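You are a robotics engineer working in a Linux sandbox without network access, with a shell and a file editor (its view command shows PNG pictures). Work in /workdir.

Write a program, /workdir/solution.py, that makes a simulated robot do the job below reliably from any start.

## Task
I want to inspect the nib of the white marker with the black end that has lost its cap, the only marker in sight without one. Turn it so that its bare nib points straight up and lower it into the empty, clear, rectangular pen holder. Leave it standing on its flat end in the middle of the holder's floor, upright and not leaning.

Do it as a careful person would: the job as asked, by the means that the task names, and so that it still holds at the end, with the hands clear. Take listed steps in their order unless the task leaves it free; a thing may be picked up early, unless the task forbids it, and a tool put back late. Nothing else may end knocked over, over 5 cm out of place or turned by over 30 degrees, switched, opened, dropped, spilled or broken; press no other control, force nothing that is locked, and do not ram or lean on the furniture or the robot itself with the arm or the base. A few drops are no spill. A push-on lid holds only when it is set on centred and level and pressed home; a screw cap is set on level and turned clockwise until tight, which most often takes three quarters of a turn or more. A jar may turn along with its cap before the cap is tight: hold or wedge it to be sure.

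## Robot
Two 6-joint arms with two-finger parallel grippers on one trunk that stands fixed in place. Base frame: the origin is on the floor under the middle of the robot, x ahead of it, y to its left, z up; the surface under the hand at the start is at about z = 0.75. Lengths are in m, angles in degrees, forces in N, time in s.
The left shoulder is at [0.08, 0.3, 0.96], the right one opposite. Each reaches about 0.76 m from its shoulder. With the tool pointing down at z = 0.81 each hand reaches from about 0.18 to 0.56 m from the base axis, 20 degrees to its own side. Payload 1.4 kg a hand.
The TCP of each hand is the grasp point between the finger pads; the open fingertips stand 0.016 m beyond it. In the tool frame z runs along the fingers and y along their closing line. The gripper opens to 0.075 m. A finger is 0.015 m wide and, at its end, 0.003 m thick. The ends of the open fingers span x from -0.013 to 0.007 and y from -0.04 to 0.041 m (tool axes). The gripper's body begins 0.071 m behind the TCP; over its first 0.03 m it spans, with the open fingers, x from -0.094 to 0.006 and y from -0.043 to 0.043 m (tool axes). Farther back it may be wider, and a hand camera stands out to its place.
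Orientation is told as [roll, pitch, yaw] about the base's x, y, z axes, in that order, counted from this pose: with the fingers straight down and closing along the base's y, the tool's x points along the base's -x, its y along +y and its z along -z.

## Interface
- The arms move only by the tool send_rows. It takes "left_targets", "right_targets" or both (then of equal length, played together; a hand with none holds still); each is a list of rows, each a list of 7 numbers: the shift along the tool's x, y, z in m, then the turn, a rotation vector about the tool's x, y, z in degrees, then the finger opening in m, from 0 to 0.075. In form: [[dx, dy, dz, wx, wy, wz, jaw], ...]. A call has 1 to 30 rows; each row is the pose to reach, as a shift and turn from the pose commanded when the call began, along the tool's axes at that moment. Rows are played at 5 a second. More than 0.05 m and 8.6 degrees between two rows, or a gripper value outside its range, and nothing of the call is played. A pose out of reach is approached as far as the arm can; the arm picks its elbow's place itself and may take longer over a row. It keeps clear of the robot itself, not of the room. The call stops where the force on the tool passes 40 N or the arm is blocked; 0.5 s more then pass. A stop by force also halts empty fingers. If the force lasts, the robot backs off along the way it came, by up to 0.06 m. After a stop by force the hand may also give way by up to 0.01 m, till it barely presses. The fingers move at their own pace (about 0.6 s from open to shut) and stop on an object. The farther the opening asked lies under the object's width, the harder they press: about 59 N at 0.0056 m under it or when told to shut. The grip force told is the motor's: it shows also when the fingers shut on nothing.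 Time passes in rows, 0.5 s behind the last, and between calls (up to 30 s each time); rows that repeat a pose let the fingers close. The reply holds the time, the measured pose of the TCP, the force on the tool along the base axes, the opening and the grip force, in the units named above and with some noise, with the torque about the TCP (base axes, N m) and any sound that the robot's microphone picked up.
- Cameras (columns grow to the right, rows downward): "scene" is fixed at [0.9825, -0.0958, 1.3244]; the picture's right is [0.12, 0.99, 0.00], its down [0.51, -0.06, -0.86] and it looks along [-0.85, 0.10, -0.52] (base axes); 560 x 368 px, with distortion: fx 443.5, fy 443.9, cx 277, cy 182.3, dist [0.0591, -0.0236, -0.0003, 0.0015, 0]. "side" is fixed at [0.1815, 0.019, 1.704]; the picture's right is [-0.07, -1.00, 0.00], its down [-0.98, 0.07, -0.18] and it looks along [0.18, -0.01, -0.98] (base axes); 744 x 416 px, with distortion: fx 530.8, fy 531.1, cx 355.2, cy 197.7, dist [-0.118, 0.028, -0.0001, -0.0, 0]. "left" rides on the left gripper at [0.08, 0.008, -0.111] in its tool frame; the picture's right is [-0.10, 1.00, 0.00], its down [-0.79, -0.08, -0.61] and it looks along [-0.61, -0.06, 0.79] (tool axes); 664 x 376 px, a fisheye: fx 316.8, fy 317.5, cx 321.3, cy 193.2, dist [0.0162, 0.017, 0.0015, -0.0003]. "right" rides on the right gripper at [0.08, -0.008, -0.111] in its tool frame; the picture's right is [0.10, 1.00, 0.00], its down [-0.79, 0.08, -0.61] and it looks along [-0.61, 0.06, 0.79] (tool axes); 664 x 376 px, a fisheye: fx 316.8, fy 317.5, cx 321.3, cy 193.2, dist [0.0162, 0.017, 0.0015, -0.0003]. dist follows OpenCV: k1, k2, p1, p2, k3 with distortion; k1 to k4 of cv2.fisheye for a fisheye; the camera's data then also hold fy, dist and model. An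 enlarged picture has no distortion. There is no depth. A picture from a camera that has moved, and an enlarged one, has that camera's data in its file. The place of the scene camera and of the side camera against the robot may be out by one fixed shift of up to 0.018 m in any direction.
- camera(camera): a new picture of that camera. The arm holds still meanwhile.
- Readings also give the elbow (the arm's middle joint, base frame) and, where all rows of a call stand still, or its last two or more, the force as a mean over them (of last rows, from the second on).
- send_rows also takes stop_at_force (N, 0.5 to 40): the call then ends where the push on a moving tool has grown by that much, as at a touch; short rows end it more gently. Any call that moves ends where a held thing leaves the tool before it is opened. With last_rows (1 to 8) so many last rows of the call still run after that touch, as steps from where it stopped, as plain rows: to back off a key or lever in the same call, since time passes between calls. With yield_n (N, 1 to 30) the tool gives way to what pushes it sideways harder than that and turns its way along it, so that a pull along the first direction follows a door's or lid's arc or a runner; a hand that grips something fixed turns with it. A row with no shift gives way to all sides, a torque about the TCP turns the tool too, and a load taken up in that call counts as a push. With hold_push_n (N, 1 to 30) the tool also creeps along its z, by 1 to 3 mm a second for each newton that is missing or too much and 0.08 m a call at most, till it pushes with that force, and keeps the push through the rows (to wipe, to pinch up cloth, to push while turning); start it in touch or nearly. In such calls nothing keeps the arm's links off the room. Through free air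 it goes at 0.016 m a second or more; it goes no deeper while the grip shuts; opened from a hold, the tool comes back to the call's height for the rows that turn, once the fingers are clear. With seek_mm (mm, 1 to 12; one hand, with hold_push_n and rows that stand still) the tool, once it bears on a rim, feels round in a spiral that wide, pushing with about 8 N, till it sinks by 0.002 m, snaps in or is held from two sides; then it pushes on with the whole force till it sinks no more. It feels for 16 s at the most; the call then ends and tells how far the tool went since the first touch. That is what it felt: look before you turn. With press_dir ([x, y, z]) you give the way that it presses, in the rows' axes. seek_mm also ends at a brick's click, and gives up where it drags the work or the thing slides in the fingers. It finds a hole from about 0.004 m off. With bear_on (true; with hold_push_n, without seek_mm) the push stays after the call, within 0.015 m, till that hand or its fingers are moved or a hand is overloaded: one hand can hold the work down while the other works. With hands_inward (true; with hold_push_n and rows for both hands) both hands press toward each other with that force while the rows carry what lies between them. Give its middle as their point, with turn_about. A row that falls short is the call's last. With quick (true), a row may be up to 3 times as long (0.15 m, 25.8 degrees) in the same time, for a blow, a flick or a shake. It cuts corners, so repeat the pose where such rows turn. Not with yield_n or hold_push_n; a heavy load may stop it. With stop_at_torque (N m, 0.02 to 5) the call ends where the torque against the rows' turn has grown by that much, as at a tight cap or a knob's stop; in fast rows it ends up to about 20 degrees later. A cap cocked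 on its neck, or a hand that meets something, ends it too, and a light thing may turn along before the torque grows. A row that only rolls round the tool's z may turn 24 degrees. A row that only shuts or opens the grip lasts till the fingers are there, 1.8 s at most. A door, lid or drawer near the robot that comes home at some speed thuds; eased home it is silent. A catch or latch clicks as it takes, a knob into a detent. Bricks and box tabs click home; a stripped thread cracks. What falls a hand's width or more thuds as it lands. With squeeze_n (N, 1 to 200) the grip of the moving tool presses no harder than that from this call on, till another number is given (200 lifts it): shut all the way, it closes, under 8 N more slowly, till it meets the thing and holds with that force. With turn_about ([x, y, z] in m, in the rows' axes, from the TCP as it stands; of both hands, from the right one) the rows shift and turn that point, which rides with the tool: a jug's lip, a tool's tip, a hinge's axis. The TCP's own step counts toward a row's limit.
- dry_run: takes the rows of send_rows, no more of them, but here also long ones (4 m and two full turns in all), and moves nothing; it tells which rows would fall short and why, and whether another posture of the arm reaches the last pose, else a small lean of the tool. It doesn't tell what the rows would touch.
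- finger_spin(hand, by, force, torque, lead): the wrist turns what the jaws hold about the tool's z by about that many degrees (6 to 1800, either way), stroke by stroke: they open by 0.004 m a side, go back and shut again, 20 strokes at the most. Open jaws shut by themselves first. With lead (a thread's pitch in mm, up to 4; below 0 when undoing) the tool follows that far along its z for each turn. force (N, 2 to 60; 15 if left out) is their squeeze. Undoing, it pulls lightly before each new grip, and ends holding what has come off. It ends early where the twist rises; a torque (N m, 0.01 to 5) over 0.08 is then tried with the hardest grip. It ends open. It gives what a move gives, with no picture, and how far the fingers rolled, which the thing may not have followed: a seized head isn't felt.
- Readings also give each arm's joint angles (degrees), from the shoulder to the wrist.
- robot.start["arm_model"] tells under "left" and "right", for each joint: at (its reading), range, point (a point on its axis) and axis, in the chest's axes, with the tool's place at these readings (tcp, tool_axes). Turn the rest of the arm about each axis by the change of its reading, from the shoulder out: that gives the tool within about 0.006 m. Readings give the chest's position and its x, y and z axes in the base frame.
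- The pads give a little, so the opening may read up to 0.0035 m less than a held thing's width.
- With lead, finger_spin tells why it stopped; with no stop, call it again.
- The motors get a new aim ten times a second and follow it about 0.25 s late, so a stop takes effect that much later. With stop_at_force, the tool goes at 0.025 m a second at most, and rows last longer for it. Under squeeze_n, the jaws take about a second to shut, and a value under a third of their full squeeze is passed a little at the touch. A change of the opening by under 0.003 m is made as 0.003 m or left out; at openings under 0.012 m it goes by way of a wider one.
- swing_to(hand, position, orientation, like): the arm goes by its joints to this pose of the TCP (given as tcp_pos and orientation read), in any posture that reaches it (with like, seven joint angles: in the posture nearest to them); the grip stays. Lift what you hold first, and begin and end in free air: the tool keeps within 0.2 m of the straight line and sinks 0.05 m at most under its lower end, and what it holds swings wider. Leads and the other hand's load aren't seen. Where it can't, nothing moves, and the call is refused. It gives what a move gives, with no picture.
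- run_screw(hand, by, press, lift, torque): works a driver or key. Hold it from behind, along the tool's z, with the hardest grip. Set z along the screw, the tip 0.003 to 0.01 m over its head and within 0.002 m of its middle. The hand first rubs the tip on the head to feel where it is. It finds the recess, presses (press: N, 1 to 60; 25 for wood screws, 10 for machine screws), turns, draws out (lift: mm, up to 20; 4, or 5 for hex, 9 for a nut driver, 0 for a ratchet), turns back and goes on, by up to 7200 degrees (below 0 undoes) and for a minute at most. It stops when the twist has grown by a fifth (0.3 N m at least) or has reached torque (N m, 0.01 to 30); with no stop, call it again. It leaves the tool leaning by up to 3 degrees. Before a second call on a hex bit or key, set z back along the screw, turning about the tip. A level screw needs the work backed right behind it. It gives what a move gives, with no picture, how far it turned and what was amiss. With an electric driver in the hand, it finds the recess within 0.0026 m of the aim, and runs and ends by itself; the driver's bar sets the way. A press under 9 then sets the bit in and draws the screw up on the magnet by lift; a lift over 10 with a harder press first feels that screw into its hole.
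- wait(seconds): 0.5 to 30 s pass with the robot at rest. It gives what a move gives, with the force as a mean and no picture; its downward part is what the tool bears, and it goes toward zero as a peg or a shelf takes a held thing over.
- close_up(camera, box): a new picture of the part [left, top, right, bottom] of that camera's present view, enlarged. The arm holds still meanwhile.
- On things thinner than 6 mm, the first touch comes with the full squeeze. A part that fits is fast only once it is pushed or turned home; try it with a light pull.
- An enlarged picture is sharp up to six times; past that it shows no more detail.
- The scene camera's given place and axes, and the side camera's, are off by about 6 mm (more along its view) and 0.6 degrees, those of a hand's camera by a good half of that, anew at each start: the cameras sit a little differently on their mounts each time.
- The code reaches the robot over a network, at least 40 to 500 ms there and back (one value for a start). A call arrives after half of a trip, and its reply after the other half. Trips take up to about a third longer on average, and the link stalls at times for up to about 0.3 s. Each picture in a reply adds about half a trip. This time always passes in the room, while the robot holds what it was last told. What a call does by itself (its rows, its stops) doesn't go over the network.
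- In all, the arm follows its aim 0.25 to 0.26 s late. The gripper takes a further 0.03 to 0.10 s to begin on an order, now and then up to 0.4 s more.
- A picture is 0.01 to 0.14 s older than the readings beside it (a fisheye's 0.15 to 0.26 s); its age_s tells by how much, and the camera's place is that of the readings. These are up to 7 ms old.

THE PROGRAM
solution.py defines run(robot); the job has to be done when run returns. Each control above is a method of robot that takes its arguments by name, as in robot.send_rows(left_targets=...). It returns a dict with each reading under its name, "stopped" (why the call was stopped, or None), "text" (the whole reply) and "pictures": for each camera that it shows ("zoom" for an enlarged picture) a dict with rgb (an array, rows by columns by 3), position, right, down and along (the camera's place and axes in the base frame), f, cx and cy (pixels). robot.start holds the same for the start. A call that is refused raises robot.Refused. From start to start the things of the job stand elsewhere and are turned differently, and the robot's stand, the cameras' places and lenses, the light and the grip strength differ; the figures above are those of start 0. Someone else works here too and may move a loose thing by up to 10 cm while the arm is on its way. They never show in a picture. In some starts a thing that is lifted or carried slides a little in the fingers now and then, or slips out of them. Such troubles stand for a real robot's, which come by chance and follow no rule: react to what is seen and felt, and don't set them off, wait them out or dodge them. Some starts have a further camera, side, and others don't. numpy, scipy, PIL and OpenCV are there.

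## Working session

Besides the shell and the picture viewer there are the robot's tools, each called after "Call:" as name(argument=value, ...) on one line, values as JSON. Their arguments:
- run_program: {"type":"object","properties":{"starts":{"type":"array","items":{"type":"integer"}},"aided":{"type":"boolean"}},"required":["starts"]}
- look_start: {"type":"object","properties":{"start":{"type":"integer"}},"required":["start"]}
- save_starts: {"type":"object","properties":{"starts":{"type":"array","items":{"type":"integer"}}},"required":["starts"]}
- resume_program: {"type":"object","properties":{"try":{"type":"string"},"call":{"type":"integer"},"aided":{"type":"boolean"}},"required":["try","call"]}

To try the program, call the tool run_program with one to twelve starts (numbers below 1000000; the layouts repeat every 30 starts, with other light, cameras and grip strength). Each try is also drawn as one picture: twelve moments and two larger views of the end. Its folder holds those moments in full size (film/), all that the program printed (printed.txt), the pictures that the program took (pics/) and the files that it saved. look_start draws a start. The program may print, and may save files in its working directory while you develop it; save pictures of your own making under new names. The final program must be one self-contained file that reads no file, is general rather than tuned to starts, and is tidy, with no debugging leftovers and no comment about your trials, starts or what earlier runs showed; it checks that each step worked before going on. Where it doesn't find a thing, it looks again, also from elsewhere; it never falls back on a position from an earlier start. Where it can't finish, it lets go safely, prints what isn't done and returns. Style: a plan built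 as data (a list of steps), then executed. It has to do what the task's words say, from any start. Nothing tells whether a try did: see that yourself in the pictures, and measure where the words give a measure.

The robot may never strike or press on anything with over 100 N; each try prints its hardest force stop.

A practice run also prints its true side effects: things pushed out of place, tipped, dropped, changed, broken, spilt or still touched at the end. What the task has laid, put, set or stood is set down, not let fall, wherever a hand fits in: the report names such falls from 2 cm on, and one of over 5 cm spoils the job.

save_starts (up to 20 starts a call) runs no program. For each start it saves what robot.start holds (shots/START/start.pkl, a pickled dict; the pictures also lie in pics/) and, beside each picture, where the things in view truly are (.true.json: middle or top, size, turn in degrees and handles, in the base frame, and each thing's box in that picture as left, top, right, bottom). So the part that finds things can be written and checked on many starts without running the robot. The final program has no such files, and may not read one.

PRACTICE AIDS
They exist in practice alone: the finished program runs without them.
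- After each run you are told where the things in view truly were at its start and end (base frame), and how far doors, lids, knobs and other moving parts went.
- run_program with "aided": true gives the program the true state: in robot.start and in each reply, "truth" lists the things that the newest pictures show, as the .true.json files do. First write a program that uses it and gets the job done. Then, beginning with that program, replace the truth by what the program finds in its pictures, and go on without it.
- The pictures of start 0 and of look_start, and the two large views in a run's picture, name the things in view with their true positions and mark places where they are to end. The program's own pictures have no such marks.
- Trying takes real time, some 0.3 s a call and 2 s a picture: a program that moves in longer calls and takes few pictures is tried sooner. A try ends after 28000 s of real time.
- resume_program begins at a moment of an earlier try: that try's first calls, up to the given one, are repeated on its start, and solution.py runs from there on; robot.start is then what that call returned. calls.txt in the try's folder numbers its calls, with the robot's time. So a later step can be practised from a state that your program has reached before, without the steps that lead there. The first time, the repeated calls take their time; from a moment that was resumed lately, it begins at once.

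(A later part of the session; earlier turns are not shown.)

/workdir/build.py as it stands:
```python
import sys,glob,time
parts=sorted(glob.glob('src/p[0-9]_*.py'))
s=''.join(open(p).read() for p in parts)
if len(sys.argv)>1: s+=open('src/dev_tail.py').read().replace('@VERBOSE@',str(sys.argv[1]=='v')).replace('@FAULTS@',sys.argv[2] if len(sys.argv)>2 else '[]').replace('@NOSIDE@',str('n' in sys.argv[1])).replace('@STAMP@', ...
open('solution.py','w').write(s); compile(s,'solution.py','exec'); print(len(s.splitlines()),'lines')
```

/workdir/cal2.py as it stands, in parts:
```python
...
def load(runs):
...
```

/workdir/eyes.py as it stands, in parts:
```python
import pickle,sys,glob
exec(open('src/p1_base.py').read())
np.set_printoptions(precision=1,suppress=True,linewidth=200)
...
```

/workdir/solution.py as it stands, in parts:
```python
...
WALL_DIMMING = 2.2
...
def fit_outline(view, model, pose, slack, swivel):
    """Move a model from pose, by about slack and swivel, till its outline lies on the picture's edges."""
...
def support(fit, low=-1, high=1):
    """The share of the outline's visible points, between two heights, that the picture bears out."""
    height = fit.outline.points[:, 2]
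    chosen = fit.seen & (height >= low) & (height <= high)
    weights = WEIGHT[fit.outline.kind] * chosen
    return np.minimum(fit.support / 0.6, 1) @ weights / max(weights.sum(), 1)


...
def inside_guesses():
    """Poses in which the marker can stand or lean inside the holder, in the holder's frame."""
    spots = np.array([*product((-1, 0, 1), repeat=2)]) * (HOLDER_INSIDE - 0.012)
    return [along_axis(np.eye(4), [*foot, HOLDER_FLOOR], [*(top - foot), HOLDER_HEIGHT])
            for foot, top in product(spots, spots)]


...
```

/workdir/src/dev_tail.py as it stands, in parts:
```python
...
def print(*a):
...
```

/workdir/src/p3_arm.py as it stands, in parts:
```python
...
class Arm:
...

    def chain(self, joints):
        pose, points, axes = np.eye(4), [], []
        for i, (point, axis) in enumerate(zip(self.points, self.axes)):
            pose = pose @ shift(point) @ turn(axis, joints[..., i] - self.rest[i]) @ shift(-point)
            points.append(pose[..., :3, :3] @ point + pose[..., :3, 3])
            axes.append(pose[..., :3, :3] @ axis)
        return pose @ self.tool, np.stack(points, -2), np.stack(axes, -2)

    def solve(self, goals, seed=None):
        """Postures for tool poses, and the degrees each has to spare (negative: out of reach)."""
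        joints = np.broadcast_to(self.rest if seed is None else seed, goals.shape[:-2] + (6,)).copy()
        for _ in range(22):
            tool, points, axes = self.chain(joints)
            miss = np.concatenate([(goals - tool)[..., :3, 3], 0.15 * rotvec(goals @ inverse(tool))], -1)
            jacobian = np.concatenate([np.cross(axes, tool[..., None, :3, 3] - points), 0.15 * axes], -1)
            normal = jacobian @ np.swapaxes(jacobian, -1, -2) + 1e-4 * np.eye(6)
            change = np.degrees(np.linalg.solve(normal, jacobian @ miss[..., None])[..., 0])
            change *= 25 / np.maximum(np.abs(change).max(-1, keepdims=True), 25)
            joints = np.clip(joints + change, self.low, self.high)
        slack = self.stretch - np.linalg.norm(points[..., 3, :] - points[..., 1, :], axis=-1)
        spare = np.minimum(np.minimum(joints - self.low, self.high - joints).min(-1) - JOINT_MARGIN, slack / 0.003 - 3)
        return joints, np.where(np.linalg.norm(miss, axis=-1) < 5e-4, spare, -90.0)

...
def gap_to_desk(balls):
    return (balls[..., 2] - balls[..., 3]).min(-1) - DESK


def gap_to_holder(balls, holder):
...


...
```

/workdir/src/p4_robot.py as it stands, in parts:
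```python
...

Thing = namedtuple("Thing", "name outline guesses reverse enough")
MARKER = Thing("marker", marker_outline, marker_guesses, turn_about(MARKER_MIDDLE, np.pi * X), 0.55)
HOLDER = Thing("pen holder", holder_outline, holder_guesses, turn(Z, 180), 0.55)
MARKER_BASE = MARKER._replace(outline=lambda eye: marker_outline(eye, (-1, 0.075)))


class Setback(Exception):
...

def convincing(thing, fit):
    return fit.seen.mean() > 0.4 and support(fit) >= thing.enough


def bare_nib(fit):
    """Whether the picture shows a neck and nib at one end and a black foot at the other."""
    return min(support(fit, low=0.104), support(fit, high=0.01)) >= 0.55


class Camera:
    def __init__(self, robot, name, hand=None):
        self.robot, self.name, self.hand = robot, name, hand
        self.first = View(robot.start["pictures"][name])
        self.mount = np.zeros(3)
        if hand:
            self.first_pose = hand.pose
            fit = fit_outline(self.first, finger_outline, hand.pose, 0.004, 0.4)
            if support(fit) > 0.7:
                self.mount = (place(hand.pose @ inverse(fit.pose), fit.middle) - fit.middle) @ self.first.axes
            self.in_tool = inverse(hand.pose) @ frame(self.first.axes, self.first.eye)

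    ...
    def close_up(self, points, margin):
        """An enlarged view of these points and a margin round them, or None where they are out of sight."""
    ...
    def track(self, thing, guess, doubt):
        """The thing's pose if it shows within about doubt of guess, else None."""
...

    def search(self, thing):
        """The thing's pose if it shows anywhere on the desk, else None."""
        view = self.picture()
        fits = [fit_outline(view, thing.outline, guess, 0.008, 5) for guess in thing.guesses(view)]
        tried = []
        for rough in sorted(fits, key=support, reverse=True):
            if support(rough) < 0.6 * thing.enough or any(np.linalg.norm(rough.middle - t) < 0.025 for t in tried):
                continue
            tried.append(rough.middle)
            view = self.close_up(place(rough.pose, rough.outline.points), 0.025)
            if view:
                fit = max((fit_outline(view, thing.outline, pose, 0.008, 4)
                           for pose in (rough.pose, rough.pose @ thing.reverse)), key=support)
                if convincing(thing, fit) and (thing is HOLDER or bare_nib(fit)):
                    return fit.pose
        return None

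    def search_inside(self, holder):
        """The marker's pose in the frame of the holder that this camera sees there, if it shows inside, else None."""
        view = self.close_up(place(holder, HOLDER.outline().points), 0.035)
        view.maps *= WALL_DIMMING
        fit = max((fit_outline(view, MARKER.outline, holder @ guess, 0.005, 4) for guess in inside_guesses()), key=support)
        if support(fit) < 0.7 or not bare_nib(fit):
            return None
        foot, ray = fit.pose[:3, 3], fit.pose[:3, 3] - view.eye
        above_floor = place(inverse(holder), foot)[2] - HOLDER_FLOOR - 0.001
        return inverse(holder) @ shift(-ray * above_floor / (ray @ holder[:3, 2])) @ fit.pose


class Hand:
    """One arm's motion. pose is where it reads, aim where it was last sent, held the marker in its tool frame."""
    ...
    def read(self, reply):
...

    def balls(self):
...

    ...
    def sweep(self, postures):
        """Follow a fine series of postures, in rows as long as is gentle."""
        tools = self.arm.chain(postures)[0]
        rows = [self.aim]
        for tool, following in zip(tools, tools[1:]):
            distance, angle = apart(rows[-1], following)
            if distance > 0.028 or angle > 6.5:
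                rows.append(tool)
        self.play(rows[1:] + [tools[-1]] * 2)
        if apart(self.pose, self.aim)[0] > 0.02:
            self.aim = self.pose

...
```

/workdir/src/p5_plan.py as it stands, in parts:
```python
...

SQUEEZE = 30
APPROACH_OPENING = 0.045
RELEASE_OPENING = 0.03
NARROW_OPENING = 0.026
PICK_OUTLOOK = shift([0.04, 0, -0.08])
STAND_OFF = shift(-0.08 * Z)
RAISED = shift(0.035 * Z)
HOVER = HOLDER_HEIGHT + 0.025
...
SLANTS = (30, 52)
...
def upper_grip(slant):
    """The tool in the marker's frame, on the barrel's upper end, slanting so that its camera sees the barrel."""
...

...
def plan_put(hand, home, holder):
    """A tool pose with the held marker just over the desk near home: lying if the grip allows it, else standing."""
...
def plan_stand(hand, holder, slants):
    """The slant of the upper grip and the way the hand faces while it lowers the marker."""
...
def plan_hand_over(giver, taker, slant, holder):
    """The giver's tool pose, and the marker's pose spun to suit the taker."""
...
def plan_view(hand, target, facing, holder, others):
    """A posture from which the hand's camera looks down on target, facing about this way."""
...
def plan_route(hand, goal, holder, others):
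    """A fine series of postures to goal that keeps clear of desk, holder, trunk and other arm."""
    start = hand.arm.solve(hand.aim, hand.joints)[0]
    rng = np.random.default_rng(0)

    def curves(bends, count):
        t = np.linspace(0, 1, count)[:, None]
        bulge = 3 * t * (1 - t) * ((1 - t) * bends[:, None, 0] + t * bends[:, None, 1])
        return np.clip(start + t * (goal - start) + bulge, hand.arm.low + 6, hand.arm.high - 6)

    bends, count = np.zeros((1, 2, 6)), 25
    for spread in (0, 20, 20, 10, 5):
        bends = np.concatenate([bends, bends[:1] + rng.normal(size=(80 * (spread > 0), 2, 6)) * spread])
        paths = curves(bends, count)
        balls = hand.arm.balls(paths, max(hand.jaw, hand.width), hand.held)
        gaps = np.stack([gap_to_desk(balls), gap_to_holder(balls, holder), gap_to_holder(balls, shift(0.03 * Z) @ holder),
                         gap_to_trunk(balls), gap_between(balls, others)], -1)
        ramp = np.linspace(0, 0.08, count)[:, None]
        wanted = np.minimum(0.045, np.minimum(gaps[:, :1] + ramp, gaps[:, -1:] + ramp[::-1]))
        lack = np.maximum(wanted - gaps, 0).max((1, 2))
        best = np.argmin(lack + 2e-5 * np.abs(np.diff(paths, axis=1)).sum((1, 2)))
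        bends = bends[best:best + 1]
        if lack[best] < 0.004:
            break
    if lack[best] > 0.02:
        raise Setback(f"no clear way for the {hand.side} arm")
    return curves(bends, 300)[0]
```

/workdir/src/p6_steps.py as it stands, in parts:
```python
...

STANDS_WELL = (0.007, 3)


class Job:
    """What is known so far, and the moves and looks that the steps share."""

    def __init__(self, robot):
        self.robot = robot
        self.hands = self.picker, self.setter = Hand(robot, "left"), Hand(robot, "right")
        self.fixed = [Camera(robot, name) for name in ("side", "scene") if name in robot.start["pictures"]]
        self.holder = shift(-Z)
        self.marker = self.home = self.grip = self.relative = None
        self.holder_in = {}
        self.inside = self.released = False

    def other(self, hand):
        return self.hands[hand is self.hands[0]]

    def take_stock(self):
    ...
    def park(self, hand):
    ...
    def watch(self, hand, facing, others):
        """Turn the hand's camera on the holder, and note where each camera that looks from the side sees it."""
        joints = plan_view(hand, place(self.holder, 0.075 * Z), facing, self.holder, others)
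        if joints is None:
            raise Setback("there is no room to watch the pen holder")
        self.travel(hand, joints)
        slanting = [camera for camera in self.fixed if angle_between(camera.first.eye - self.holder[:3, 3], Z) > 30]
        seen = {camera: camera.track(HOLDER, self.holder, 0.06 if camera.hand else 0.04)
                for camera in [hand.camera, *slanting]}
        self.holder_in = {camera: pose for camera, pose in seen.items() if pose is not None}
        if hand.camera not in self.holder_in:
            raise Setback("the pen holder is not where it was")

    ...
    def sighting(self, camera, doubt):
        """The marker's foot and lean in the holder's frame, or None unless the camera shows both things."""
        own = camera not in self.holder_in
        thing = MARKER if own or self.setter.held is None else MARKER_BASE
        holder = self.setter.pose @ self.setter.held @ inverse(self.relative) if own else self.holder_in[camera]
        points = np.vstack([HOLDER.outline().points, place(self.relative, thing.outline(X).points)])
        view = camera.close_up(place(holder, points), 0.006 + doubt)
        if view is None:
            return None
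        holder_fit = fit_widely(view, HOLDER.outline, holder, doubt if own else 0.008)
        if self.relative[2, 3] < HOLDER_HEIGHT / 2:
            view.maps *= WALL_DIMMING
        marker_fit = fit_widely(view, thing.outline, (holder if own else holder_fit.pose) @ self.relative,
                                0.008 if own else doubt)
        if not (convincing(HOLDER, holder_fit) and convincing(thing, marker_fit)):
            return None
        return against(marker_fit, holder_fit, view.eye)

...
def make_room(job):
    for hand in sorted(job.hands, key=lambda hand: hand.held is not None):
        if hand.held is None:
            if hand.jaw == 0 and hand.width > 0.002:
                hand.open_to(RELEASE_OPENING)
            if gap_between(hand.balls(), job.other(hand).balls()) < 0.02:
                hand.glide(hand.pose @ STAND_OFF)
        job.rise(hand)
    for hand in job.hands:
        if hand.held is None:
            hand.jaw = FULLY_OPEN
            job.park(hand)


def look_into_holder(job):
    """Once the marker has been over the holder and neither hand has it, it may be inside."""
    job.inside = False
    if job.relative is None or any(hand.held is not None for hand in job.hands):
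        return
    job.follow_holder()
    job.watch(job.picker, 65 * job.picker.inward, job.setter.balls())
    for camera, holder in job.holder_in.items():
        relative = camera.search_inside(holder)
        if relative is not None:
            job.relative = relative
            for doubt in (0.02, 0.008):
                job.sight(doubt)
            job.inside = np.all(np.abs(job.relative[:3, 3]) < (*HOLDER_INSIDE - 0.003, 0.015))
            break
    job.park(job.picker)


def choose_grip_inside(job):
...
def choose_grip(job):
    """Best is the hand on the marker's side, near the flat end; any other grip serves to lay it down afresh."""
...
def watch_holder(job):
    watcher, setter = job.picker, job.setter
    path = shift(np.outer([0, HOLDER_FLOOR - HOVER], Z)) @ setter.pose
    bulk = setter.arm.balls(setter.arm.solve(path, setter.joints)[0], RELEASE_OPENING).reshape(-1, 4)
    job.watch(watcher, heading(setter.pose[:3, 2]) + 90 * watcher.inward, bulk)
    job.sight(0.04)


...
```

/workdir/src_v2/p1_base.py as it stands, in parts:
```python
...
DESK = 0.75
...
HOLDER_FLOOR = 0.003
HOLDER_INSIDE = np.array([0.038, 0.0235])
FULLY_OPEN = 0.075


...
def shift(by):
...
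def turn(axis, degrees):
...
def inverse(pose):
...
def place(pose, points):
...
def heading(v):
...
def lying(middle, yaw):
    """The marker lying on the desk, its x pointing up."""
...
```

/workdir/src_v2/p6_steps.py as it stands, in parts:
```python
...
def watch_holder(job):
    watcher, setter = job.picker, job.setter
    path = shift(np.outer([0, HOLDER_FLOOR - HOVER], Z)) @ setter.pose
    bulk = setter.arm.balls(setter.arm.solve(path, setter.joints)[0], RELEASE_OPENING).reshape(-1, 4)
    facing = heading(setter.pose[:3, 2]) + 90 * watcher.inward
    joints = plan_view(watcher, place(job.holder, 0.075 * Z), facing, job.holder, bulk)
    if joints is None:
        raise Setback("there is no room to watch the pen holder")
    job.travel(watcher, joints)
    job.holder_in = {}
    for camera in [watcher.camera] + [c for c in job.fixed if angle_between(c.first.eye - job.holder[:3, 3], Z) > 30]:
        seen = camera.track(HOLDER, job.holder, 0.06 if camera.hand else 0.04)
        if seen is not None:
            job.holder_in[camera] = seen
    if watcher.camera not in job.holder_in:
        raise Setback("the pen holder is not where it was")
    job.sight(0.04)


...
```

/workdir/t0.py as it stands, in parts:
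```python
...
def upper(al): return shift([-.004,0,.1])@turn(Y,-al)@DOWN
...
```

Call:
run_program(starts=[44,57,13], aided=true)

```text
start 44: the program ran to its end; ended at 217 s after 108 calls; force stops 0; side effects: none; picture: runs/025_start44/film.png
truly, at the start (base frame, m): black dry-wipe marker middle [0.507, 0.037, 0.758], turned -167.0 degrees; pen holder middle [0.519, -0.075, 0.801], turned 83.0 degrees; right desk drawer middle [0.579, -0.22, 0.652], slid to 0.0 (shut 0.0, open 0.32); scale tare key middle [0.723, 0.285, 0.766], slid to -0.0 (shut 0.0, open 0.002); left desk drawer middle [0.579, 0.5, 0.652], slid to 0.0 (shut 0.0, open 0.32); scale power key middle [0.738, 0.396, 0.766], slid to -0.0 (shut 0.0, open 0.002); charging pad middle [0.7, -0.535, 0.754], turned -90.0 degrees; desk scale middle [0.806, 0.33, 0.759], turned -98.0 degrees
truly, at the end (base frame, m): black dry-wipe marker middle [0.523, -0.076, 0.817], turned 15.0 degrees; pen holder middle [0.521, -0.074, 0.801], turned 80.0 degrees; scale tare key middle [0.723, 0.285, 0.766], slid to -0.0 (shut 0.0, open 0.002); right desk drawer middle [0.579, -0.22, 0.652], slid to 0.0 (shut 0.0, open 0.32); scale power key middle [0.738, 0.396, 0.766], slid to -0.0 (shut 0.0, open 0.002)
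truly, parts that move: right desk drawer slides from 0 (shut) to 320 (open) mm: 0 at the start, 0 to 0 on the way, 0 at the end; scale tare key slides from 0 (shut) to 2 (open) mm: -0 at the start, -0 to -0 on the way, -0 at the end; left desk drawer slides from 0 (shut) to 320 (open) mm: 0 at the start, 0 to 0 on the way, 0 at the end; scale power key slides from 0 (shut) to 2 (open) mm: -0 at the start, -0 to -0 on the way, -0 at the end; exercise book cover turns from 180 (shut) to 0 (open) degrees: 0 at the start, 0 to 0 on the way, 0 at the end
[0 c0] fault 0 ('relay', 'turn_upright', 0, (100, 260))
[0 c4] grip left 0 handy h 43 z [-95.3  -9.1 -29. ]
[0 c4] grip right 0 handy h 44 z [-93.1  13.  -34.2]
[35 c19] FAULT relay [ 496.7 -210.3  750. ] 165.82467227002442
Could not turn it nib up: injected.
[69 c36] grip right 0 handy h 42 z [-99.9   0.6  -4.4]
The marker stands nib up in the middle of the pen holder.
[217 c108] end TRUE mid [-1.6 -2.3 67. ] tilt 0 hyaw 80.0 (c108)

start 57: the program ran to its end; ended at 223 s after 128 calls; force stops 0; side effects: none; picture: runs/025_start57/film.png
truly, at the start (base frame, m): black dry-wipe marker middle [0.457, 0.037, 0.758], turned -167.0 degrees; pen holder middle [0.475, -0.174, 0.801], turned -59.0 degrees; scale tare key middle [0.673, 0.285, 0.766], slid to -0.0 (shut 0.0, open 0.002); scale power key middle [0.688, 0.396, 0.766], slid to -0.0 (shut 0.0, open 0.002); charging pad middle [0.65, -0.535, 0.754], turned -90.0 degrees; desk scale middle [0.756, 0.33, 0.759], turned -98.0 degrees; exercise book's right page middle [0.757, -0.09, 0.754], its own corners [[0.644, -0.034, 0.752], [0.661, -0.171, 0.754], [0.87, -0.145, 0.753], [0.852, -0.008, 0.752]], 100% lying open; exercise book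 middle [0.757, -0.091, 0.752], turned -83.0 degrees; exercise book's left page middle [0.739, 0.049, 0.754], its own corners [[0.627, 0.104, 0.753], [0.644, -0.033, 0.752], [0.852, -0.006, 0.752], [0.835, 0.13, 0.756]], 100% lying open; exercise book cover middle [0.74, 0.047, 0.752], turned to 0.0 degrees (shut 180.0, open 0.0)
truly, at the end (base frame, m): black dry-wipe marker middle [0.473, -0.172, 0.817], turned -67.0 degrees; pen holder middle [0.475, -0.174, 0.801], turned -59.0 degrees; scale tare key middle [0.673, 0.285, 0.766], slid to -0.0 (shut 0.0, open 0.002); scale power key middle [0.688, 0.396, 0.766], slid to -0.0 (shut 0.0, open 0.002); desk scale middle [0.756, 0.33, 0.759], turned -98.0 degrees; charging pad middle [0.65, -0.535, 0.754], turned -90.0 degrees
truly, parts that move: scale tare key slides from 0 (shut) to 2 (open) mm: -0 at the start, -0 to -0 on the way, -0 at the end; scale power key slides from 0 (shut) to 2 (open) mm: -0 at the start, -0 to -0 on the way, -0 at the end; exercise book cover turns from 180 (shut) to 0 (open) degrees: 0 at the start, 0 to 0 on the way, 0 at the end; thumb stick turns from 0 (shut) to 20 (open) degrees: 0 at the start, 0 to 0 on the way, 0 at the end; controller back button slides from 0 (shut) to 2 (open) mm: -0 at the start, -0 to -0 on the way, -0 at the end; controller pairing button slides from 0 (shut) to 2 (open) mm: -0 at the start, -0 to -0 on the way, -0 at the end
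[0 c0] fault 2 ('relay', 'turn_upright', 0, (100, 260))
[0 c4] grip left 0 handy h 43 z [-98.3  -0.3 -18.2]
[0 c4] grip right 0 handy h 44 z [-94.    0.  -34.2]
[26 c17] FAULT relay [ 470.  -282.4  750. ] 128.71906386844702
Could not turn it nib up: injected.
[60 c37] grip right 0 handy h 42 z [-100.     0.1    0.3]
The marker stands nib up in the middle of the pen holder.
[223 c128] end TRUE mid [-2.7 -0.7 67. ] tilt 0 hyaw -59.0 (c128)

start 13: the program ran to its end; ended at 207 s after 119 calls; force stops 0; side effects: none; picture: runs/025_start13/film.png
truly, at the start (base frame, m): black dry-wipe marker middle [0.457, 0.037, 0.758], turned -167.0 degrees; pen holder middle [0.433, -0.146, 0.801], turned -173.0 degrees; scale tare key middle [0.673, 0.285, 0.766], slid to -0.0 (shut 0.0, open 0.002); scale power key middle [0.688, 0.396, 0.766], slid to -0.0 (shut 0.0, open 0.002); charging pad middle [0.65, -0.535, 0.754], turned -90.0 degrees; desk scale middle [0.756, 0.33, 0.759], turned -98.0 degrees; exercise book's right page middle [0.757, -0.09, 0.754], its own corners [[0.644, -0.034, 0.752], [0.661, -0.171, 0.754], [0.87, -0.145, 0.753], [0.852, -0.008, 0.752]], 100% lying open; exercise book middle [0.757, -0.091, 0.752], turned -83.0 degrees; exercise book's left page middle [0.739, 0.049, 0.754], its own corners [[0.627, 0.104, 0.753], [0.644, -0.033, 0.752], [0.852, -0.006, 0.752], [0.835, 0.13, 0.756]], 100% lying open; exercise book cover middle [0.74, 0.047, 0.752], turned to 0.0 degrees (shut 180.0, open 0.0)
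truly, at the end (base frame, m): black dry-wipe marker middle [0.435, -0.146, 0.817], turned -139.0 degrees; pen holder middle [0.433, -0.146, 0.801], turned -173.0 degrees; scale tare key middle [0.673, 0.285, 0.766], slid to -0.0 (shut 0.0, open 0.002); scale power key middle [0.688, 0.396, 0.766], slid to -0.0 (shut 0.0, open 0.002); desk scale middle [0.756, 0.33, 0.759], turned -98.0 degrees; charging pad middle [0.65, -0.535, 0.754], turned -90.0 degrees
truly, parts that move: scale tare key slides from 0 (shut) to 2 (open) mm: -0 at the start, -0 to -0 on the way, -0 at the end; scale power key slides from 0 (shut) to 2 (open) mm: -0 at the start, -0 to -0 on the way, -0 at the end; exercise book cover turns from 180 (shut) to 0 (open) degrees: 0 at the start, 0 to 0 on the way, 0 at the end; right desk drawer slides from 0 (shut) to 320 (open) mm: 0 at the start, 0 to 0 on the way, 0 at the end
[0 c0] fault 1 ('relay', 'turn_upright', 0, (100, 260))
[0 c4] grip left 0 handy h 43 z [-98.5   0.  -17. ]
[0 c4] grip right 0 handy h 44 z [-94.    1.3 -34.2]
[26 c17] FAULT relay [ 431.4 -276.4  750. ] 147.36145042077462
Could not turn it nib up: injected.
[55 c35] grip right 0 handy h 42 z [-100.    -0.1    0.4]
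The marker stands nib up in the middle of the pen holder.
[207 c119] end TRUE mid [-2.   0.2 67. ] tilt 0 hyaw -173.0 (c119)
```

```bash
cd /workdir && cat moves.py | head -20; python3 moves.py runs/025_start44; grep -n "==\|hyaw" runs/025_start44/dev.txt | cut -c1-60,150-260 | head -40
```

```text
import sys,pickle,numpy as np,glob
for d in sys.argv[1:]:
    F=pickle.load(open(d+'/fits.pkl','rb')); out=[]; last={}
    for f in F:
        for k,v in f['truth'].items():
            c=np.array(v['centre'])
            if k in last and (k=='pen holder' or f['step'] in('pick_up','find_marker')) and np.linalg.norm(c-last[k])>0.003: out.append(f"c{f['n']} {f['step']} {k[:5]} {np.round((c-last[k])*1000)}")
            last[k]=c
    print(d,out)
runs/025_start44 ['c38 pick_up black [  -8. -242.  -41.]']
2:[0 c0] == find_holder
4:[0 c2] == find_marker
6:[0 c4] == choose_grip
8:[0 c4] == pick_up
36:[35 c18] == turn_upright
60:[63 c30] == make_room
65:[69 c32] == look_into_holder
66:[69 c32] == find_holder
68:[69 c34] == find_marker
70:[69 c36] == choose_grip
72:[69 c36] == pick_up
99:[104 c50] == turn_upright
105:[114 c53] == hand_over
132:[142 c67] == carry_over
138:[151 c70] == watch_holder
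152:[155 c76] sight foot [ 13.3 -12.8 120.7] (pred [  0.   05. ] tilt 2 hyaw 80.0 (c76)
153:[155 c76] == lower
168:[167 c81] sight foot [ -0.4  -0.6 126. ] (pred [ -1.2   -1.2 191. ] tilt 0 hyaw 80.0 (c81)
187:[177 c88] sight foot [ 0.4  1.  81.9] (pred [ 0.5  0.8 846. ] tilt 0 hyaw 80.0 (c88)
202:[185 c93] sight foot [ 0.6 -0.3 38.6] (pred [-0.1 -0.2 3.] tilt 0 hyaw 80.0 (c93)
215:[190 c97] sight foot [-0.   0.1 17.4] (pred [ 0.2 -0.3 1t 0 hyaw 80.0 (c97)
216:[190 c97] == set_down
228:[196 c101] sight foot [-1.1 -1.6  3.2] (pred [-1.3 -1.2  tilt 0 hyaw 80.0 (c101)
229:[196 c101] == let_go
238:[211 c105] == inspect
245:[211 c107] sight foot [-1.3 -1.7  3.4] (pred [-1.1 -1.6 ilt 0 hyaw 80.0 (c107)
246:[211 c107] == withdraw
250:[217 c108] end TRUE mid [-1.6 -2.3 67. ] tilt 0 hyaw 80.
```

```bash
cd /workdir && python3 - <<'EOF'
import pickle
for f in pickle.load(open('runs/025_start44/fits.pkl','rb')):
    h=f['truth'].get('pen holder'); print(f['n'],f['step'],f['cam'],f['kind'],h['centre'],h['yaw'],h['n']) if f['n']<60 else 0
EOF
sed -n 72,104p runs/025_start44/dev.txt | grep -v "want pos" | cut -c1-170
```

```text
6 pick_up right H [0.519, -0.075, 0.801] 83.0 6
7 pick_up right M [0.519, -0.075, 0.801] 83.0 7
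9 pick_up right M [0.521, -0.074, 0.801] 80.0 9
12 pick_up right M [0.521, -0.074, 0.801] 80.0 12
16 pick_up right M [0.521, -0.074, 0.801] 80.0 16
19 turn_upright right M [0.521, -0.074, 0.801] 80.0 19
38 pick_up right H [0.521, -0.074, 0.801] 80.0 38
39 pick_up right M [0.521, -0.074, 0.801] 80.0 39
41 pick_up right M [0.521, -0.074, 0.801] 80.0 41
45 pick_up right M [0.521, -0.074, 0.801] 80.0 45
48 pick_up right M [0.521, -0.074, 0.801] 80.0 48
51 turn_upright right M [0.521, -0.074, 0.801] 80.0 51
52 turn_upright scene H [0.521, -0.074, 0.801] 80.0 52
54 hand_over right M [0.521, -0.074, 0.801] 80.0 54
55 hand_over scene H [0.521, -0.074, 0.801] 80.0 55
57 hand_over left M [0.521, -0.074, 0.801] 80.0 57
59 hand_over left M [0.521, -0.074, 0.801] 80.0 59
[69 c36] == pick_up
    c37 right rows 10 pos [ 481.1 -211.3  851. ] w 44.8 F [-3.8 -1.4  0.2] q [ 9.7 46.3 68.7 62.2 90.6 24.4]
      fit c38 right H sup 0.74 seen 1.00 moved [-8.2  7.1 -3.8] [-1.8 -1.1  2.9] t 4.2
      fit c39 right M sup 0.90 seen 1.00 moved [-4.4  8.4  2.3] [-0.2 -0.6  2.3] t 0.2 nib 1.00 foot 0.72
    c40 right rows 5 pos [ 516.7 -207.4  813.1] w 44.8 F [-7.5 -1.4  0.8] q [ 9.6 58.4 55.1 63.5 90.8 23. ]
[88 c40]   settle right calls 1 miss [-0.2  2.3  1.1] 0.7 lead [ 0.4  0.6 -4.3]
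      fit c41 right M sup 0.91 seen 0.95 moved [ 0.4 -1.1 -1.7] [-0.1 -0.3 -0. ] t 0.2 nib 1.00 foot 0.77
    c42 right rows 4 pos [ 521.5 -208.9  788.4] w 44.8 F [-1.4 -0.3  0.8] q [ 9.5 60.6 56.6 59.2 91.  22.1]
    c43 right rows 2 pos [ 517.  -210.7  781.7] w 44.8 F [ 1.6  0.1 -0.3] q [ 9.4 60.6 58.2 58.2 91.  21.8]
    c44 right rows 2 pos [ 517.  -211.1  781.7] w 44.8 F [0.1 0.5 0.7] q [ 9.4 60.6 58.3 58.2 91.  21.8]
[93 c44]   settle right calls 3 miss [-1.5 -0.1 -3.7] 0.4 lead [ 0.4 -1.6  0.2]
      fit c45 right M sup 0.89 seen 0.98 moved [-0.4 -0.8  0.1] [-0.  -0.1 -0.2] t 0.2 nib 1.00 foot 0.71
    c46 right rows 3 pos [ 521.5 -212.3  775.9] w 44.8 F [1.1 1.2 1.9] q [ 9.1 61.2 58.2 56.7 91.  21.8]
    c47 right rows 2 pos [ 519.4 -212.1  771.4] w 44.8 F [-3.3 -0.4  1.1] q [ 9.2 61.4 59.  56.  91.1 22.1]
[98 c47]   settle right calls 2 miss [ 0.4 -0.1  0.8] 0.2 lead [-2.5 -1.2 -5.9]
      fit c48 right M sup 0.85 seen 0.95 moved [-0.5  0.8 -0.7] [0.  0.1 0. ] t 0.1 nib 1.00 foot 0.71
    c49 right rows 6 pos [ 518.1 -212.5  768.2] w 15.8 F [-2.   0.1  0.7] q [ 9.1 61.4 59.8 55.4 91.1 22.1]
    c50 right rows 6 pos [ 515.1 -212.9  806.9] w 15.8 F [-0.4  0.1 -1.6] q [ 9.2 58.4 56.7 62.1 91.  22.1]
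[104 c50] == turn_upright
      fit c51 right M sup 0.87 seen 0.98 moved [-0.5 -1.7 -0.5] [0.  0.1 0.1] t 0.1 nib 1.00 foot 0.76
[104 c51] held right foot [-42.1  -0.2  12.3] axis [99.9 -0.3 -4.8] w 15.8
      fit c52 scene H sup 0.98 seen 1.00 moved [22.3 -0.5 11.8] [ 0.5  0.1 -2.9] t 0.2
    c53 right rows 18 pos [ 408.8 -136.8  873.2] w 15.8 F [-0.5 -0.7  1.3] q [  0.   40.8 103.8  44.4  31.5  70.1]
```

```bash
cd /workdir && python3 - <<'EOF'
import json,glob,numpy as np
for k in range(30):
    T={}
    for p in glob.glob(f'shots/{k}/pics/*.true.json'):
        d=json.load(open(p)); d=d if isinstance(d,list) else d.get('things',d)
        for t in d: T[t['name']]=t
    m,h=T['black dry-wipe marker'],T['pen holder']
    o=np.array(m['centre'][:2])-[.457,.087]
    print(k,o.round(2),(np.array(h['centre'][:2])-o).round(3),h['yaw'],'| abs',h['centre'][:2],'dist',round(np.linalg.norm(np.subtract(m['centre'][:2],h['centre'][:2])),3))
EOF
```

```text
0 [0. 0.] [ 0.388 -0.131] -145.0 | abs [0.388, -0.131] dist 0.229
1 [-0.05  0.05] [ 0.559 -0.104] -47.0 | abs [0.509, -0.054] dist 0.217
2 [ 0.   -0.05] [ 0.436 -0.191] -28.0 | abs [0.436, -0.241] dist 0.279
3 [-0.05  0.  ] [ 0.523 -0.201] -3.0 | abs [0.473, -0.201] dist 0.295
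4 [ 0.   -0.05] [ 0.385 -0.036] -96.0 | abs [0.385, -0.086] dist 0.143
5 [ 0.   -0.05] [ 0.494 -0.089] -25.0 | abs [0.494, -0.139] dist 0.18
6 [ 0.   -0.05] [ 0.473 -0.022] -34.0 | abs [0.473, -0.072] dist 0.11
7 [0.05 0.  ] [ 0.427 -0.129] -120.0 | abs [0.477, -0.129] dist 0.218
8 [0.   0.05] [ 0.386 -0.156] 44.0 | abs [0.386, -0.106] dist 0.253
9 [0. 0.] [ 0.513 -0.03 ] -43.0 | abs [0.513, -0.03] dist 0.13
10 [0. 0.] [ 0.482 -0.167] -29.0 | abs [0.482, -0.167] dist 0.255
11 [-0.05  0.05] [ 0.467 -0.168] 142.0 | abs [0.417, -0.118] dist 0.255
12 [-0.05  0.  ] [ 0.516 -0.003] 142.0 | abs [0.466, -0.003] dist 0.108
13 [ 0.   -0.05] [ 0.433 -0.096] -173.0 | abs [0.433, -0.146] dist 0.185
14 [ 0.05 -0.05] [ 0.469 -0.025] 83.0 | abs [0.519, -0.075] dist 0.113
15 [0.05 0.05] [ 0.427 -0.147] -90.0 | abs [0.477, -0.097] dist 0.236
16 [0. 0.] [ 0.493 -0.05 ] -55.0 | abs [0.493, -0.05] dist 0.142
17 [0.05 0.  ] [ 0.438 -0.042] 31.0 | abs [0.488, -0.042] dist 0.13
18 [0. 0.] [ 0.575 -0.017] 81.0 | abs [0.575, -0.017] dist 0.157
19 [-0.05  0.  ] [ 0.544 -0.233] 22.0 | abs [0.494, -0.233] dist 0.332
20 [0.05 0.  ] [ 0.383 -0.133] 89.0 | abs [0.433, -0.133] dist 0.232
21 [0.   0.05] [ 0.489 -0.054] 95.0 | abs [0.489, -0.004] dist 0.145
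22 [0. 0.] [ 0.391 -0.173] -86.0 | abs [0.391, -0.173] dist 0.268
23 [0. 0.] [ 0.487 -0.058] -168.0 | abs [0.487, -0.058] dist 0.148
24 [ 0.05 -0.05] [ 0.427 -0.168] 19.0 | abs [0.477, -0.218] dist 0.257
25 [0. 0.] [ 0.51  -0.063] 136.0 | abs [0.51, -0.063] dist 0.159
26 [0. 0.] [ 0.461 -0.193] 68.0 | abs [0.461, -0.193] dist 0.28
27 [ 0.   -0.05] [ 0.475 -0.124] -59.0 | abs [0.475, -0.174] dist 0.212
28 [0.05 0.05] [ 0.399 -0.154] -86.0 | abs [0.449, -0.104] dist 0.248
29 [0. 0.] [ 0.484 -0.135] 85.0 | abs [0.484, -0.135] dist 0.224
```

```bash
cd /workdir && cat > sweep.py <<'EOF'
import pickle,time,sys
from multiprocessing import Pool
exec(''.join(open(f'src/{p}.py').read() for p in('p1_base','p2_vision','p3_arm','p4_robot','p5_plan')))
st=pickle.load(open('shots/0/start.pkl','rb'))
class R: start=st
L,Rt=Hand(R,'left'),Hand(R,'right')
def one(a):
    x,y=a; holder=shift([x,y,DESK])@turn(Z,30); out=''
    for setter,watcher in ((Rt,L),(L,Rt)):
        s=plan_stand(setter,holder,SLANTS)
        if s is None: out+='-'; continue
        tool=shift(place(holder,HOVER*Z))@turn(Z,s[1])@upper_grip(s[0])
        path=shift(np.outer([0,HOLDER_FLOOR-HOVER],Z))@tool
        q,sp=setter.arm.solve(path); bulk=setter.arm.balls(q,RELEASE_OPENING).reshape(-1,4)
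        j=plan_view(watcher,place(holder,.075*Z),heading(tool[:3,2])+90*watcher.inward,holder,bulk)
        if j is None: out+='v'; continue
        eye=(watcher.arm.chain(j)[0]@watcher.camera.in_tool)[:3,3]-holder[:3,3]
        ang=abs((heading(-eye)-heading(tool[:3,2])+180)%360-180)
        out+='O' if ang>60 and sp.min()>4 else 'o' if ang>60 else 'a'
    return out
xs=np.arange(.28,.72,.04); ys=np.arange(.16,-.42,-.04)
with Pool(2) as P: res=P.map(one,[(x,y) for x in xs for y in ys])
print('     '+' '.join(f'{y*100:3.0f}' for y in ys))
for i,x in enumerate(xs): print(f'{x:.2f} '+' '.join(f'{r:>3}' for r in res[i*len(ys):(i+1)*len(ys)]))
EOF
time OMP_NUM_THREADS=1 OPENBLAS_NUM_THREADS=1 python3 sweep.py
```

```text
      16  12   8   4  -0  -4  -8 -12 -16 -20 -24 -28 -32 -36 -40
0.28  OO  OO  OO  OO  OO  OO  OO  OO  OO  OO  OO  OO  O-  O-  O-
0.32  OO  OO  OO  OO  OO  OO  OO  OO  OO  OO  OO  OO  O-  O-  O-
0.36  OO  OO  OO  OO  OO  OO  OO  OO  OO  OO  OO  Oo  O-  O-  O-
0.40  OO  OO  OO  OO  OO  OO  OO  OO  OO  OO  OO  O-  O-  O-  O-
0.44  OO  OO  OO  OO  OO  OO  OO  OO  OO  OO  O-  O-  O-  O-  O-
0.48  OO  OO  OO  OO  OO  OO  OO  OO  OO  Oo  O-  O-  O-  O-  O-
0.52  oO  OO  OO  OO  OO  OO  OO  OO  Oo  O-  O-  O-  O-  O-  O-
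0.56  -O  -O  OO  OO  OO  OO  OO  Oo  O-  O-  O-  O-  O-  O-  O-
0.60  -O  -O  -O  OO  OO  OO  O-  O-  O-  O-  O-  O-  O-  O-  v-
0.64  -O  -O  -O  -O  -o  O-  O-  O-  O-  O-  O-  O-  O-  v-  v-
0.68  -O  -o  --  --  --  --  --  o-  O-  O-  O-  O-  v-  v-  v-
real	2m4.014s
user	3m45.607s
sys	0m11.003s
```

```bash
cd /workdir && cat > sweep2.py <<'EOF'
import pickle,time,sys
from multiprocessing import Pool
exec(''.join(open(f'src/{p}.py').read() for p in('p1_base','p2_vision','p3_arm','p4_robot','p5_plan','p6_steps')))
st=pickle.load(open('shots/0/start.pkl','rb'))
class R: start=st
job=Job(R)
def one(a):
    x,y,yaw=a; job.holder=shift([.48,-.08,DESK])@turn(Z,30); job.marker=lying((x,y),yaw)
    if gap_to_holder(np.c_[place(job.marker,np.outer(np.linspace(0,.125,9),Z)),np.full(9,.009)],job.holder)<0.005: return '.'
    try: choose_grip(job)
    except Setback as e: return 'X'
    h=job.picker; h.held=inverse(job.grip)
    s=plan_stand(job.setter,job.holder,SLANTS)
    m=None if s is None else plan_hand_over(h,job.setter,s[0],job.holder)
    r=h.side[0].upper() if m is not None else h.side[0] if plan_put(h,lying((.457,.087),-167),job.holder) is not None else '!'
    h.held=None
    return r
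xs=np.arange(.30,.68,.05); ys=np.arange(.26,-.32,-.05)
yaws=(-167,-90,13)
with Pool(2) as P: res=P.map(one,[(x,y,w) for x in xs for y in ys for w in yaws])
res=np.array(res).reshape(len(xs),len(ys),-1)
print('     '+' '.join(f'{y*100:3.0f}' for y in ys))
for i,x in enumerate(xs): print(f'{x:.2f} '+' '.join(''.join(r) for r in res[i]))
EOF
time OMP_NUM_THREADS=1 OPENBLAS_NUM_THREADS=1 timeout 570 python3 sweep2.py
```

```text
      26  21  16  11   6   1  -4  -9 -14 -19 -24 -29
0.30 LLL LLL LLL LLL LLL LLL LLL LLR RLR RRR RRR RRR
0.35 LLL LLL LLL LLL LLL LLL LLL LLR RLR RRR RRR RRR
0.40 LLL LLL LLL LLL LLL LLL LLL .R. .L. RRR RRR RRR
0.45 LLL LLL LLL LLL LLL L.L ... ... ..R R.R RRR RRR
0.50 LLL LLL LLL LLL LLL L.L ... ... R.R RRR RRR RRR
0.55 LLL LLL LLL LLL LLL LLL .L. .r. RrR RRR RRR RRR
0.60 LLL LLL LLL LLL LLL LLL LLL RRR RRR RRR RRR RRR
0.65 lLL lLL lLL lLL lLL lLL XLL RLR rRR rRR rRR RRR
real	8m46.808s
user	15m49.838s
sys	0m16.128s
```

```bash
cd /workdir && python3 - <<'EOF'
import re
def edit(p,*pairs):
    s=open(p).read()
    for a,b in pairs:
        assert a in s,(p,a); s=s.replace(a,b)
    open(p,'w').write(s)
edit('src/p1_base.py',
 ("FULLY_OPEN = 0.075\n","""
SQUEEZE = 30
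FULLY_OPEN = 0.075
APPROACH_OPENING = 0.045
RELEASE_OPENING = 0.03
NARROW_OPENING = 0.026
"""))
edit('src/p5_plan.py',
 ("SQUEEZE = 30\nAPPROACH_OPENING = 0.045\nRELEASE_OPENING = 0.03\nNARROW_OPENING = 0.026\n",""),
 ("""        gaps = np.stack([gap_to_desk(balls), gap_to_holder(balls, holder), gap_to_holder(balls, shift(0.03 * Z) @ holder),
""","""        gaps = np.stack([gap_to_desk(balls), gap_to_holder(balls, holder), gap_to_holder(balls, RAISED @ holder),
"""),
 ("RAISED = shift(0.035 * Z)","RAISED = shift(0.032 * Z)"))
edit('src/p3_arm.py',("def chain(self, joints):\n",'def forward(self, joints):\n        """The tool\'s pose, and a point on each joint\'s axis with its direction."""\n'),("self.chain(","self.forward("))
edit('src/p4_robot.py',("self.arm.chain(","self.arm.forward("),
 ('"name outline guesses reverse enough"','"name outline guesses reverse"'),
 ("np.pi * X), 0.55)","np.pi * X))"),("turn(Z, 180), 0.55)","turn(Z, 180))"),
 ("(-1, 0.075)))\n","(-1, 0.075)))\nENOUGH_SUPPORT = 0.55\n"),
 ("def convincing(thing, fit):\n    return fit.seen.mean() > 0.4 and support(fit) >= thing.enough","def convincing(fit):\n    return fit.seen.mean() > 0.4 and support(fit) >= ENOUGH_SUPPORT"),
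 ("support(fit, high=0.01)) >= 0.55","support(fit, high=0.01)) >= ENOUGH_SUPPORT"),
 ("convincing(thing, fit)","convincing(fit)"),
 ("0.6 * thing.enough or","0.6 * ENOUGH_SUPPORT or"),
 ("class Camera:\n",'class Camera:\n    """A fixed camera, or a hand\'s, whose true place is then found from how it sees its own fingers."""\n\n'),
 ('''        """The marker's pose in the frame of the holder that this camera sees there, if it shows inside, else None."""
        view = self.close_up(place(holder, HOLDER.outline().points), 0.035)
        view.maps *= WALL_DIMMING
        fit = max((fit_outline(view, MARKER.outline, holder @ guess, 0.005, 4) for guess in inside_guesses()), key=support)
''','''        """The marker's pose in the holder's frame if it shows inside, resting on the floor, else None."""
        view = self.close_up(place(holder, HOLDER.outline().points), 0.035)
        if view is None:
            return None
        view.maps *= WALL_DIMMING
        fits = (fit_outline(view, MARKER.outline, holder @ guess, 0.005, 4) for guess in inside_guesses())
        fit = max(fits, key=support)
'''))
edit('src/p6_steps.py',
 ("convincing(HOLDER, holder_fit) and convincing(thing, marker_fit)","convincing(holder_fit) and convincing(marker_fit)"),
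 ('''        seen = {camera: camera.track(HOLDER, self.holder, 0.06 if camera.hand else 0.04)
                for camera in [hand.camera, *slanting]}
        self.holder_in = {camera: pose for camera, pose in seen.items() if pose is not None}
''','''        for camera in [hand.camera, *slanting]:
            seen = camera.track(HOLDER, self.holder, 0.06 if camera.hand else 0.04)
            if seen is not None:
                self.holder_in[camera] = seen
'''),
 ('''    job.watch(job.picker, 65 * job.picker.inward, job.setter.balls())
''','''    job.holder_in = {}
    for hand, facing in ((job.picker, 65), (job.setter, 25)):
        job.watch(hand, facing * hand.inward, job.other(hand).balls())
'''),
 ('''            break
    job.park(job.picker)
''','''            break
    for hand in job.hands:
        job.park(hand)
'''),
 ('''    job.watch(watcher, heading''','''    job.holder_in = {}
    job.watch(watcher, heading'''),
 ('''    """What is known so far, and the moves and looks that the steps share."""
''','''    """What is known so far, and the moves and looks that the steps share.

    The picker fetches the marker and later watches; the setter stands it in the holder. marker and grip tell
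    what a hand is about to grasp and how, home where the marker first lay, relative its pose in the holder's
    frame, and holder_in the holder's pose as each watching camera sees it.
    """
'''),
 ("STANDS_WELL = (0.007, 3)\n","WELL_PLACED = (0.007, 3)\nNOWHERE = shift(-Z)\n"),("STANDS_WELL","WELL_PLACED"),
 ("self.holder = shift(-Z)","self.holder = NOWHERE"))
edit('sweep.py',('arm.chain','arm.forward'))
EOF
python3 build.py && awk 'length>120{print FILENAME": "FNR": "length}' solution.py; python3 -m pyflakes solution.py 2>&1 | head; python3 - <<'EOF'
import re,ast
s=open('/workdir/solution.py').read(); t=ast.parse(s)
names={n.name for n in ast.walk(t) if isinstance(n,(ast.FunctionDef,ast.ClassDef))}|{n.id for n in ast.walk(t) if isinstance(n,ast.Name)}|{n.attr for n in ast.walk(t) if isinstance(n,ast.Attribute) and isinstance(n.ctx,ast.Store)}
print([n for n in names if len(re.findall(r'\b'+n+r'\b',s))<2 and n not in dir(__builtins__)])
EOF
python3 build.py q "[('marker','choose_grip'),('drop','turn_upright'),('drop','lower',0.2),('slide','hand_over',14,0.008),('marker','choose_grip'),('drop','carry_over')]"
```

```text
1325 lines
python3.13: No module named pyflakes
['run']
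1479 lines
```

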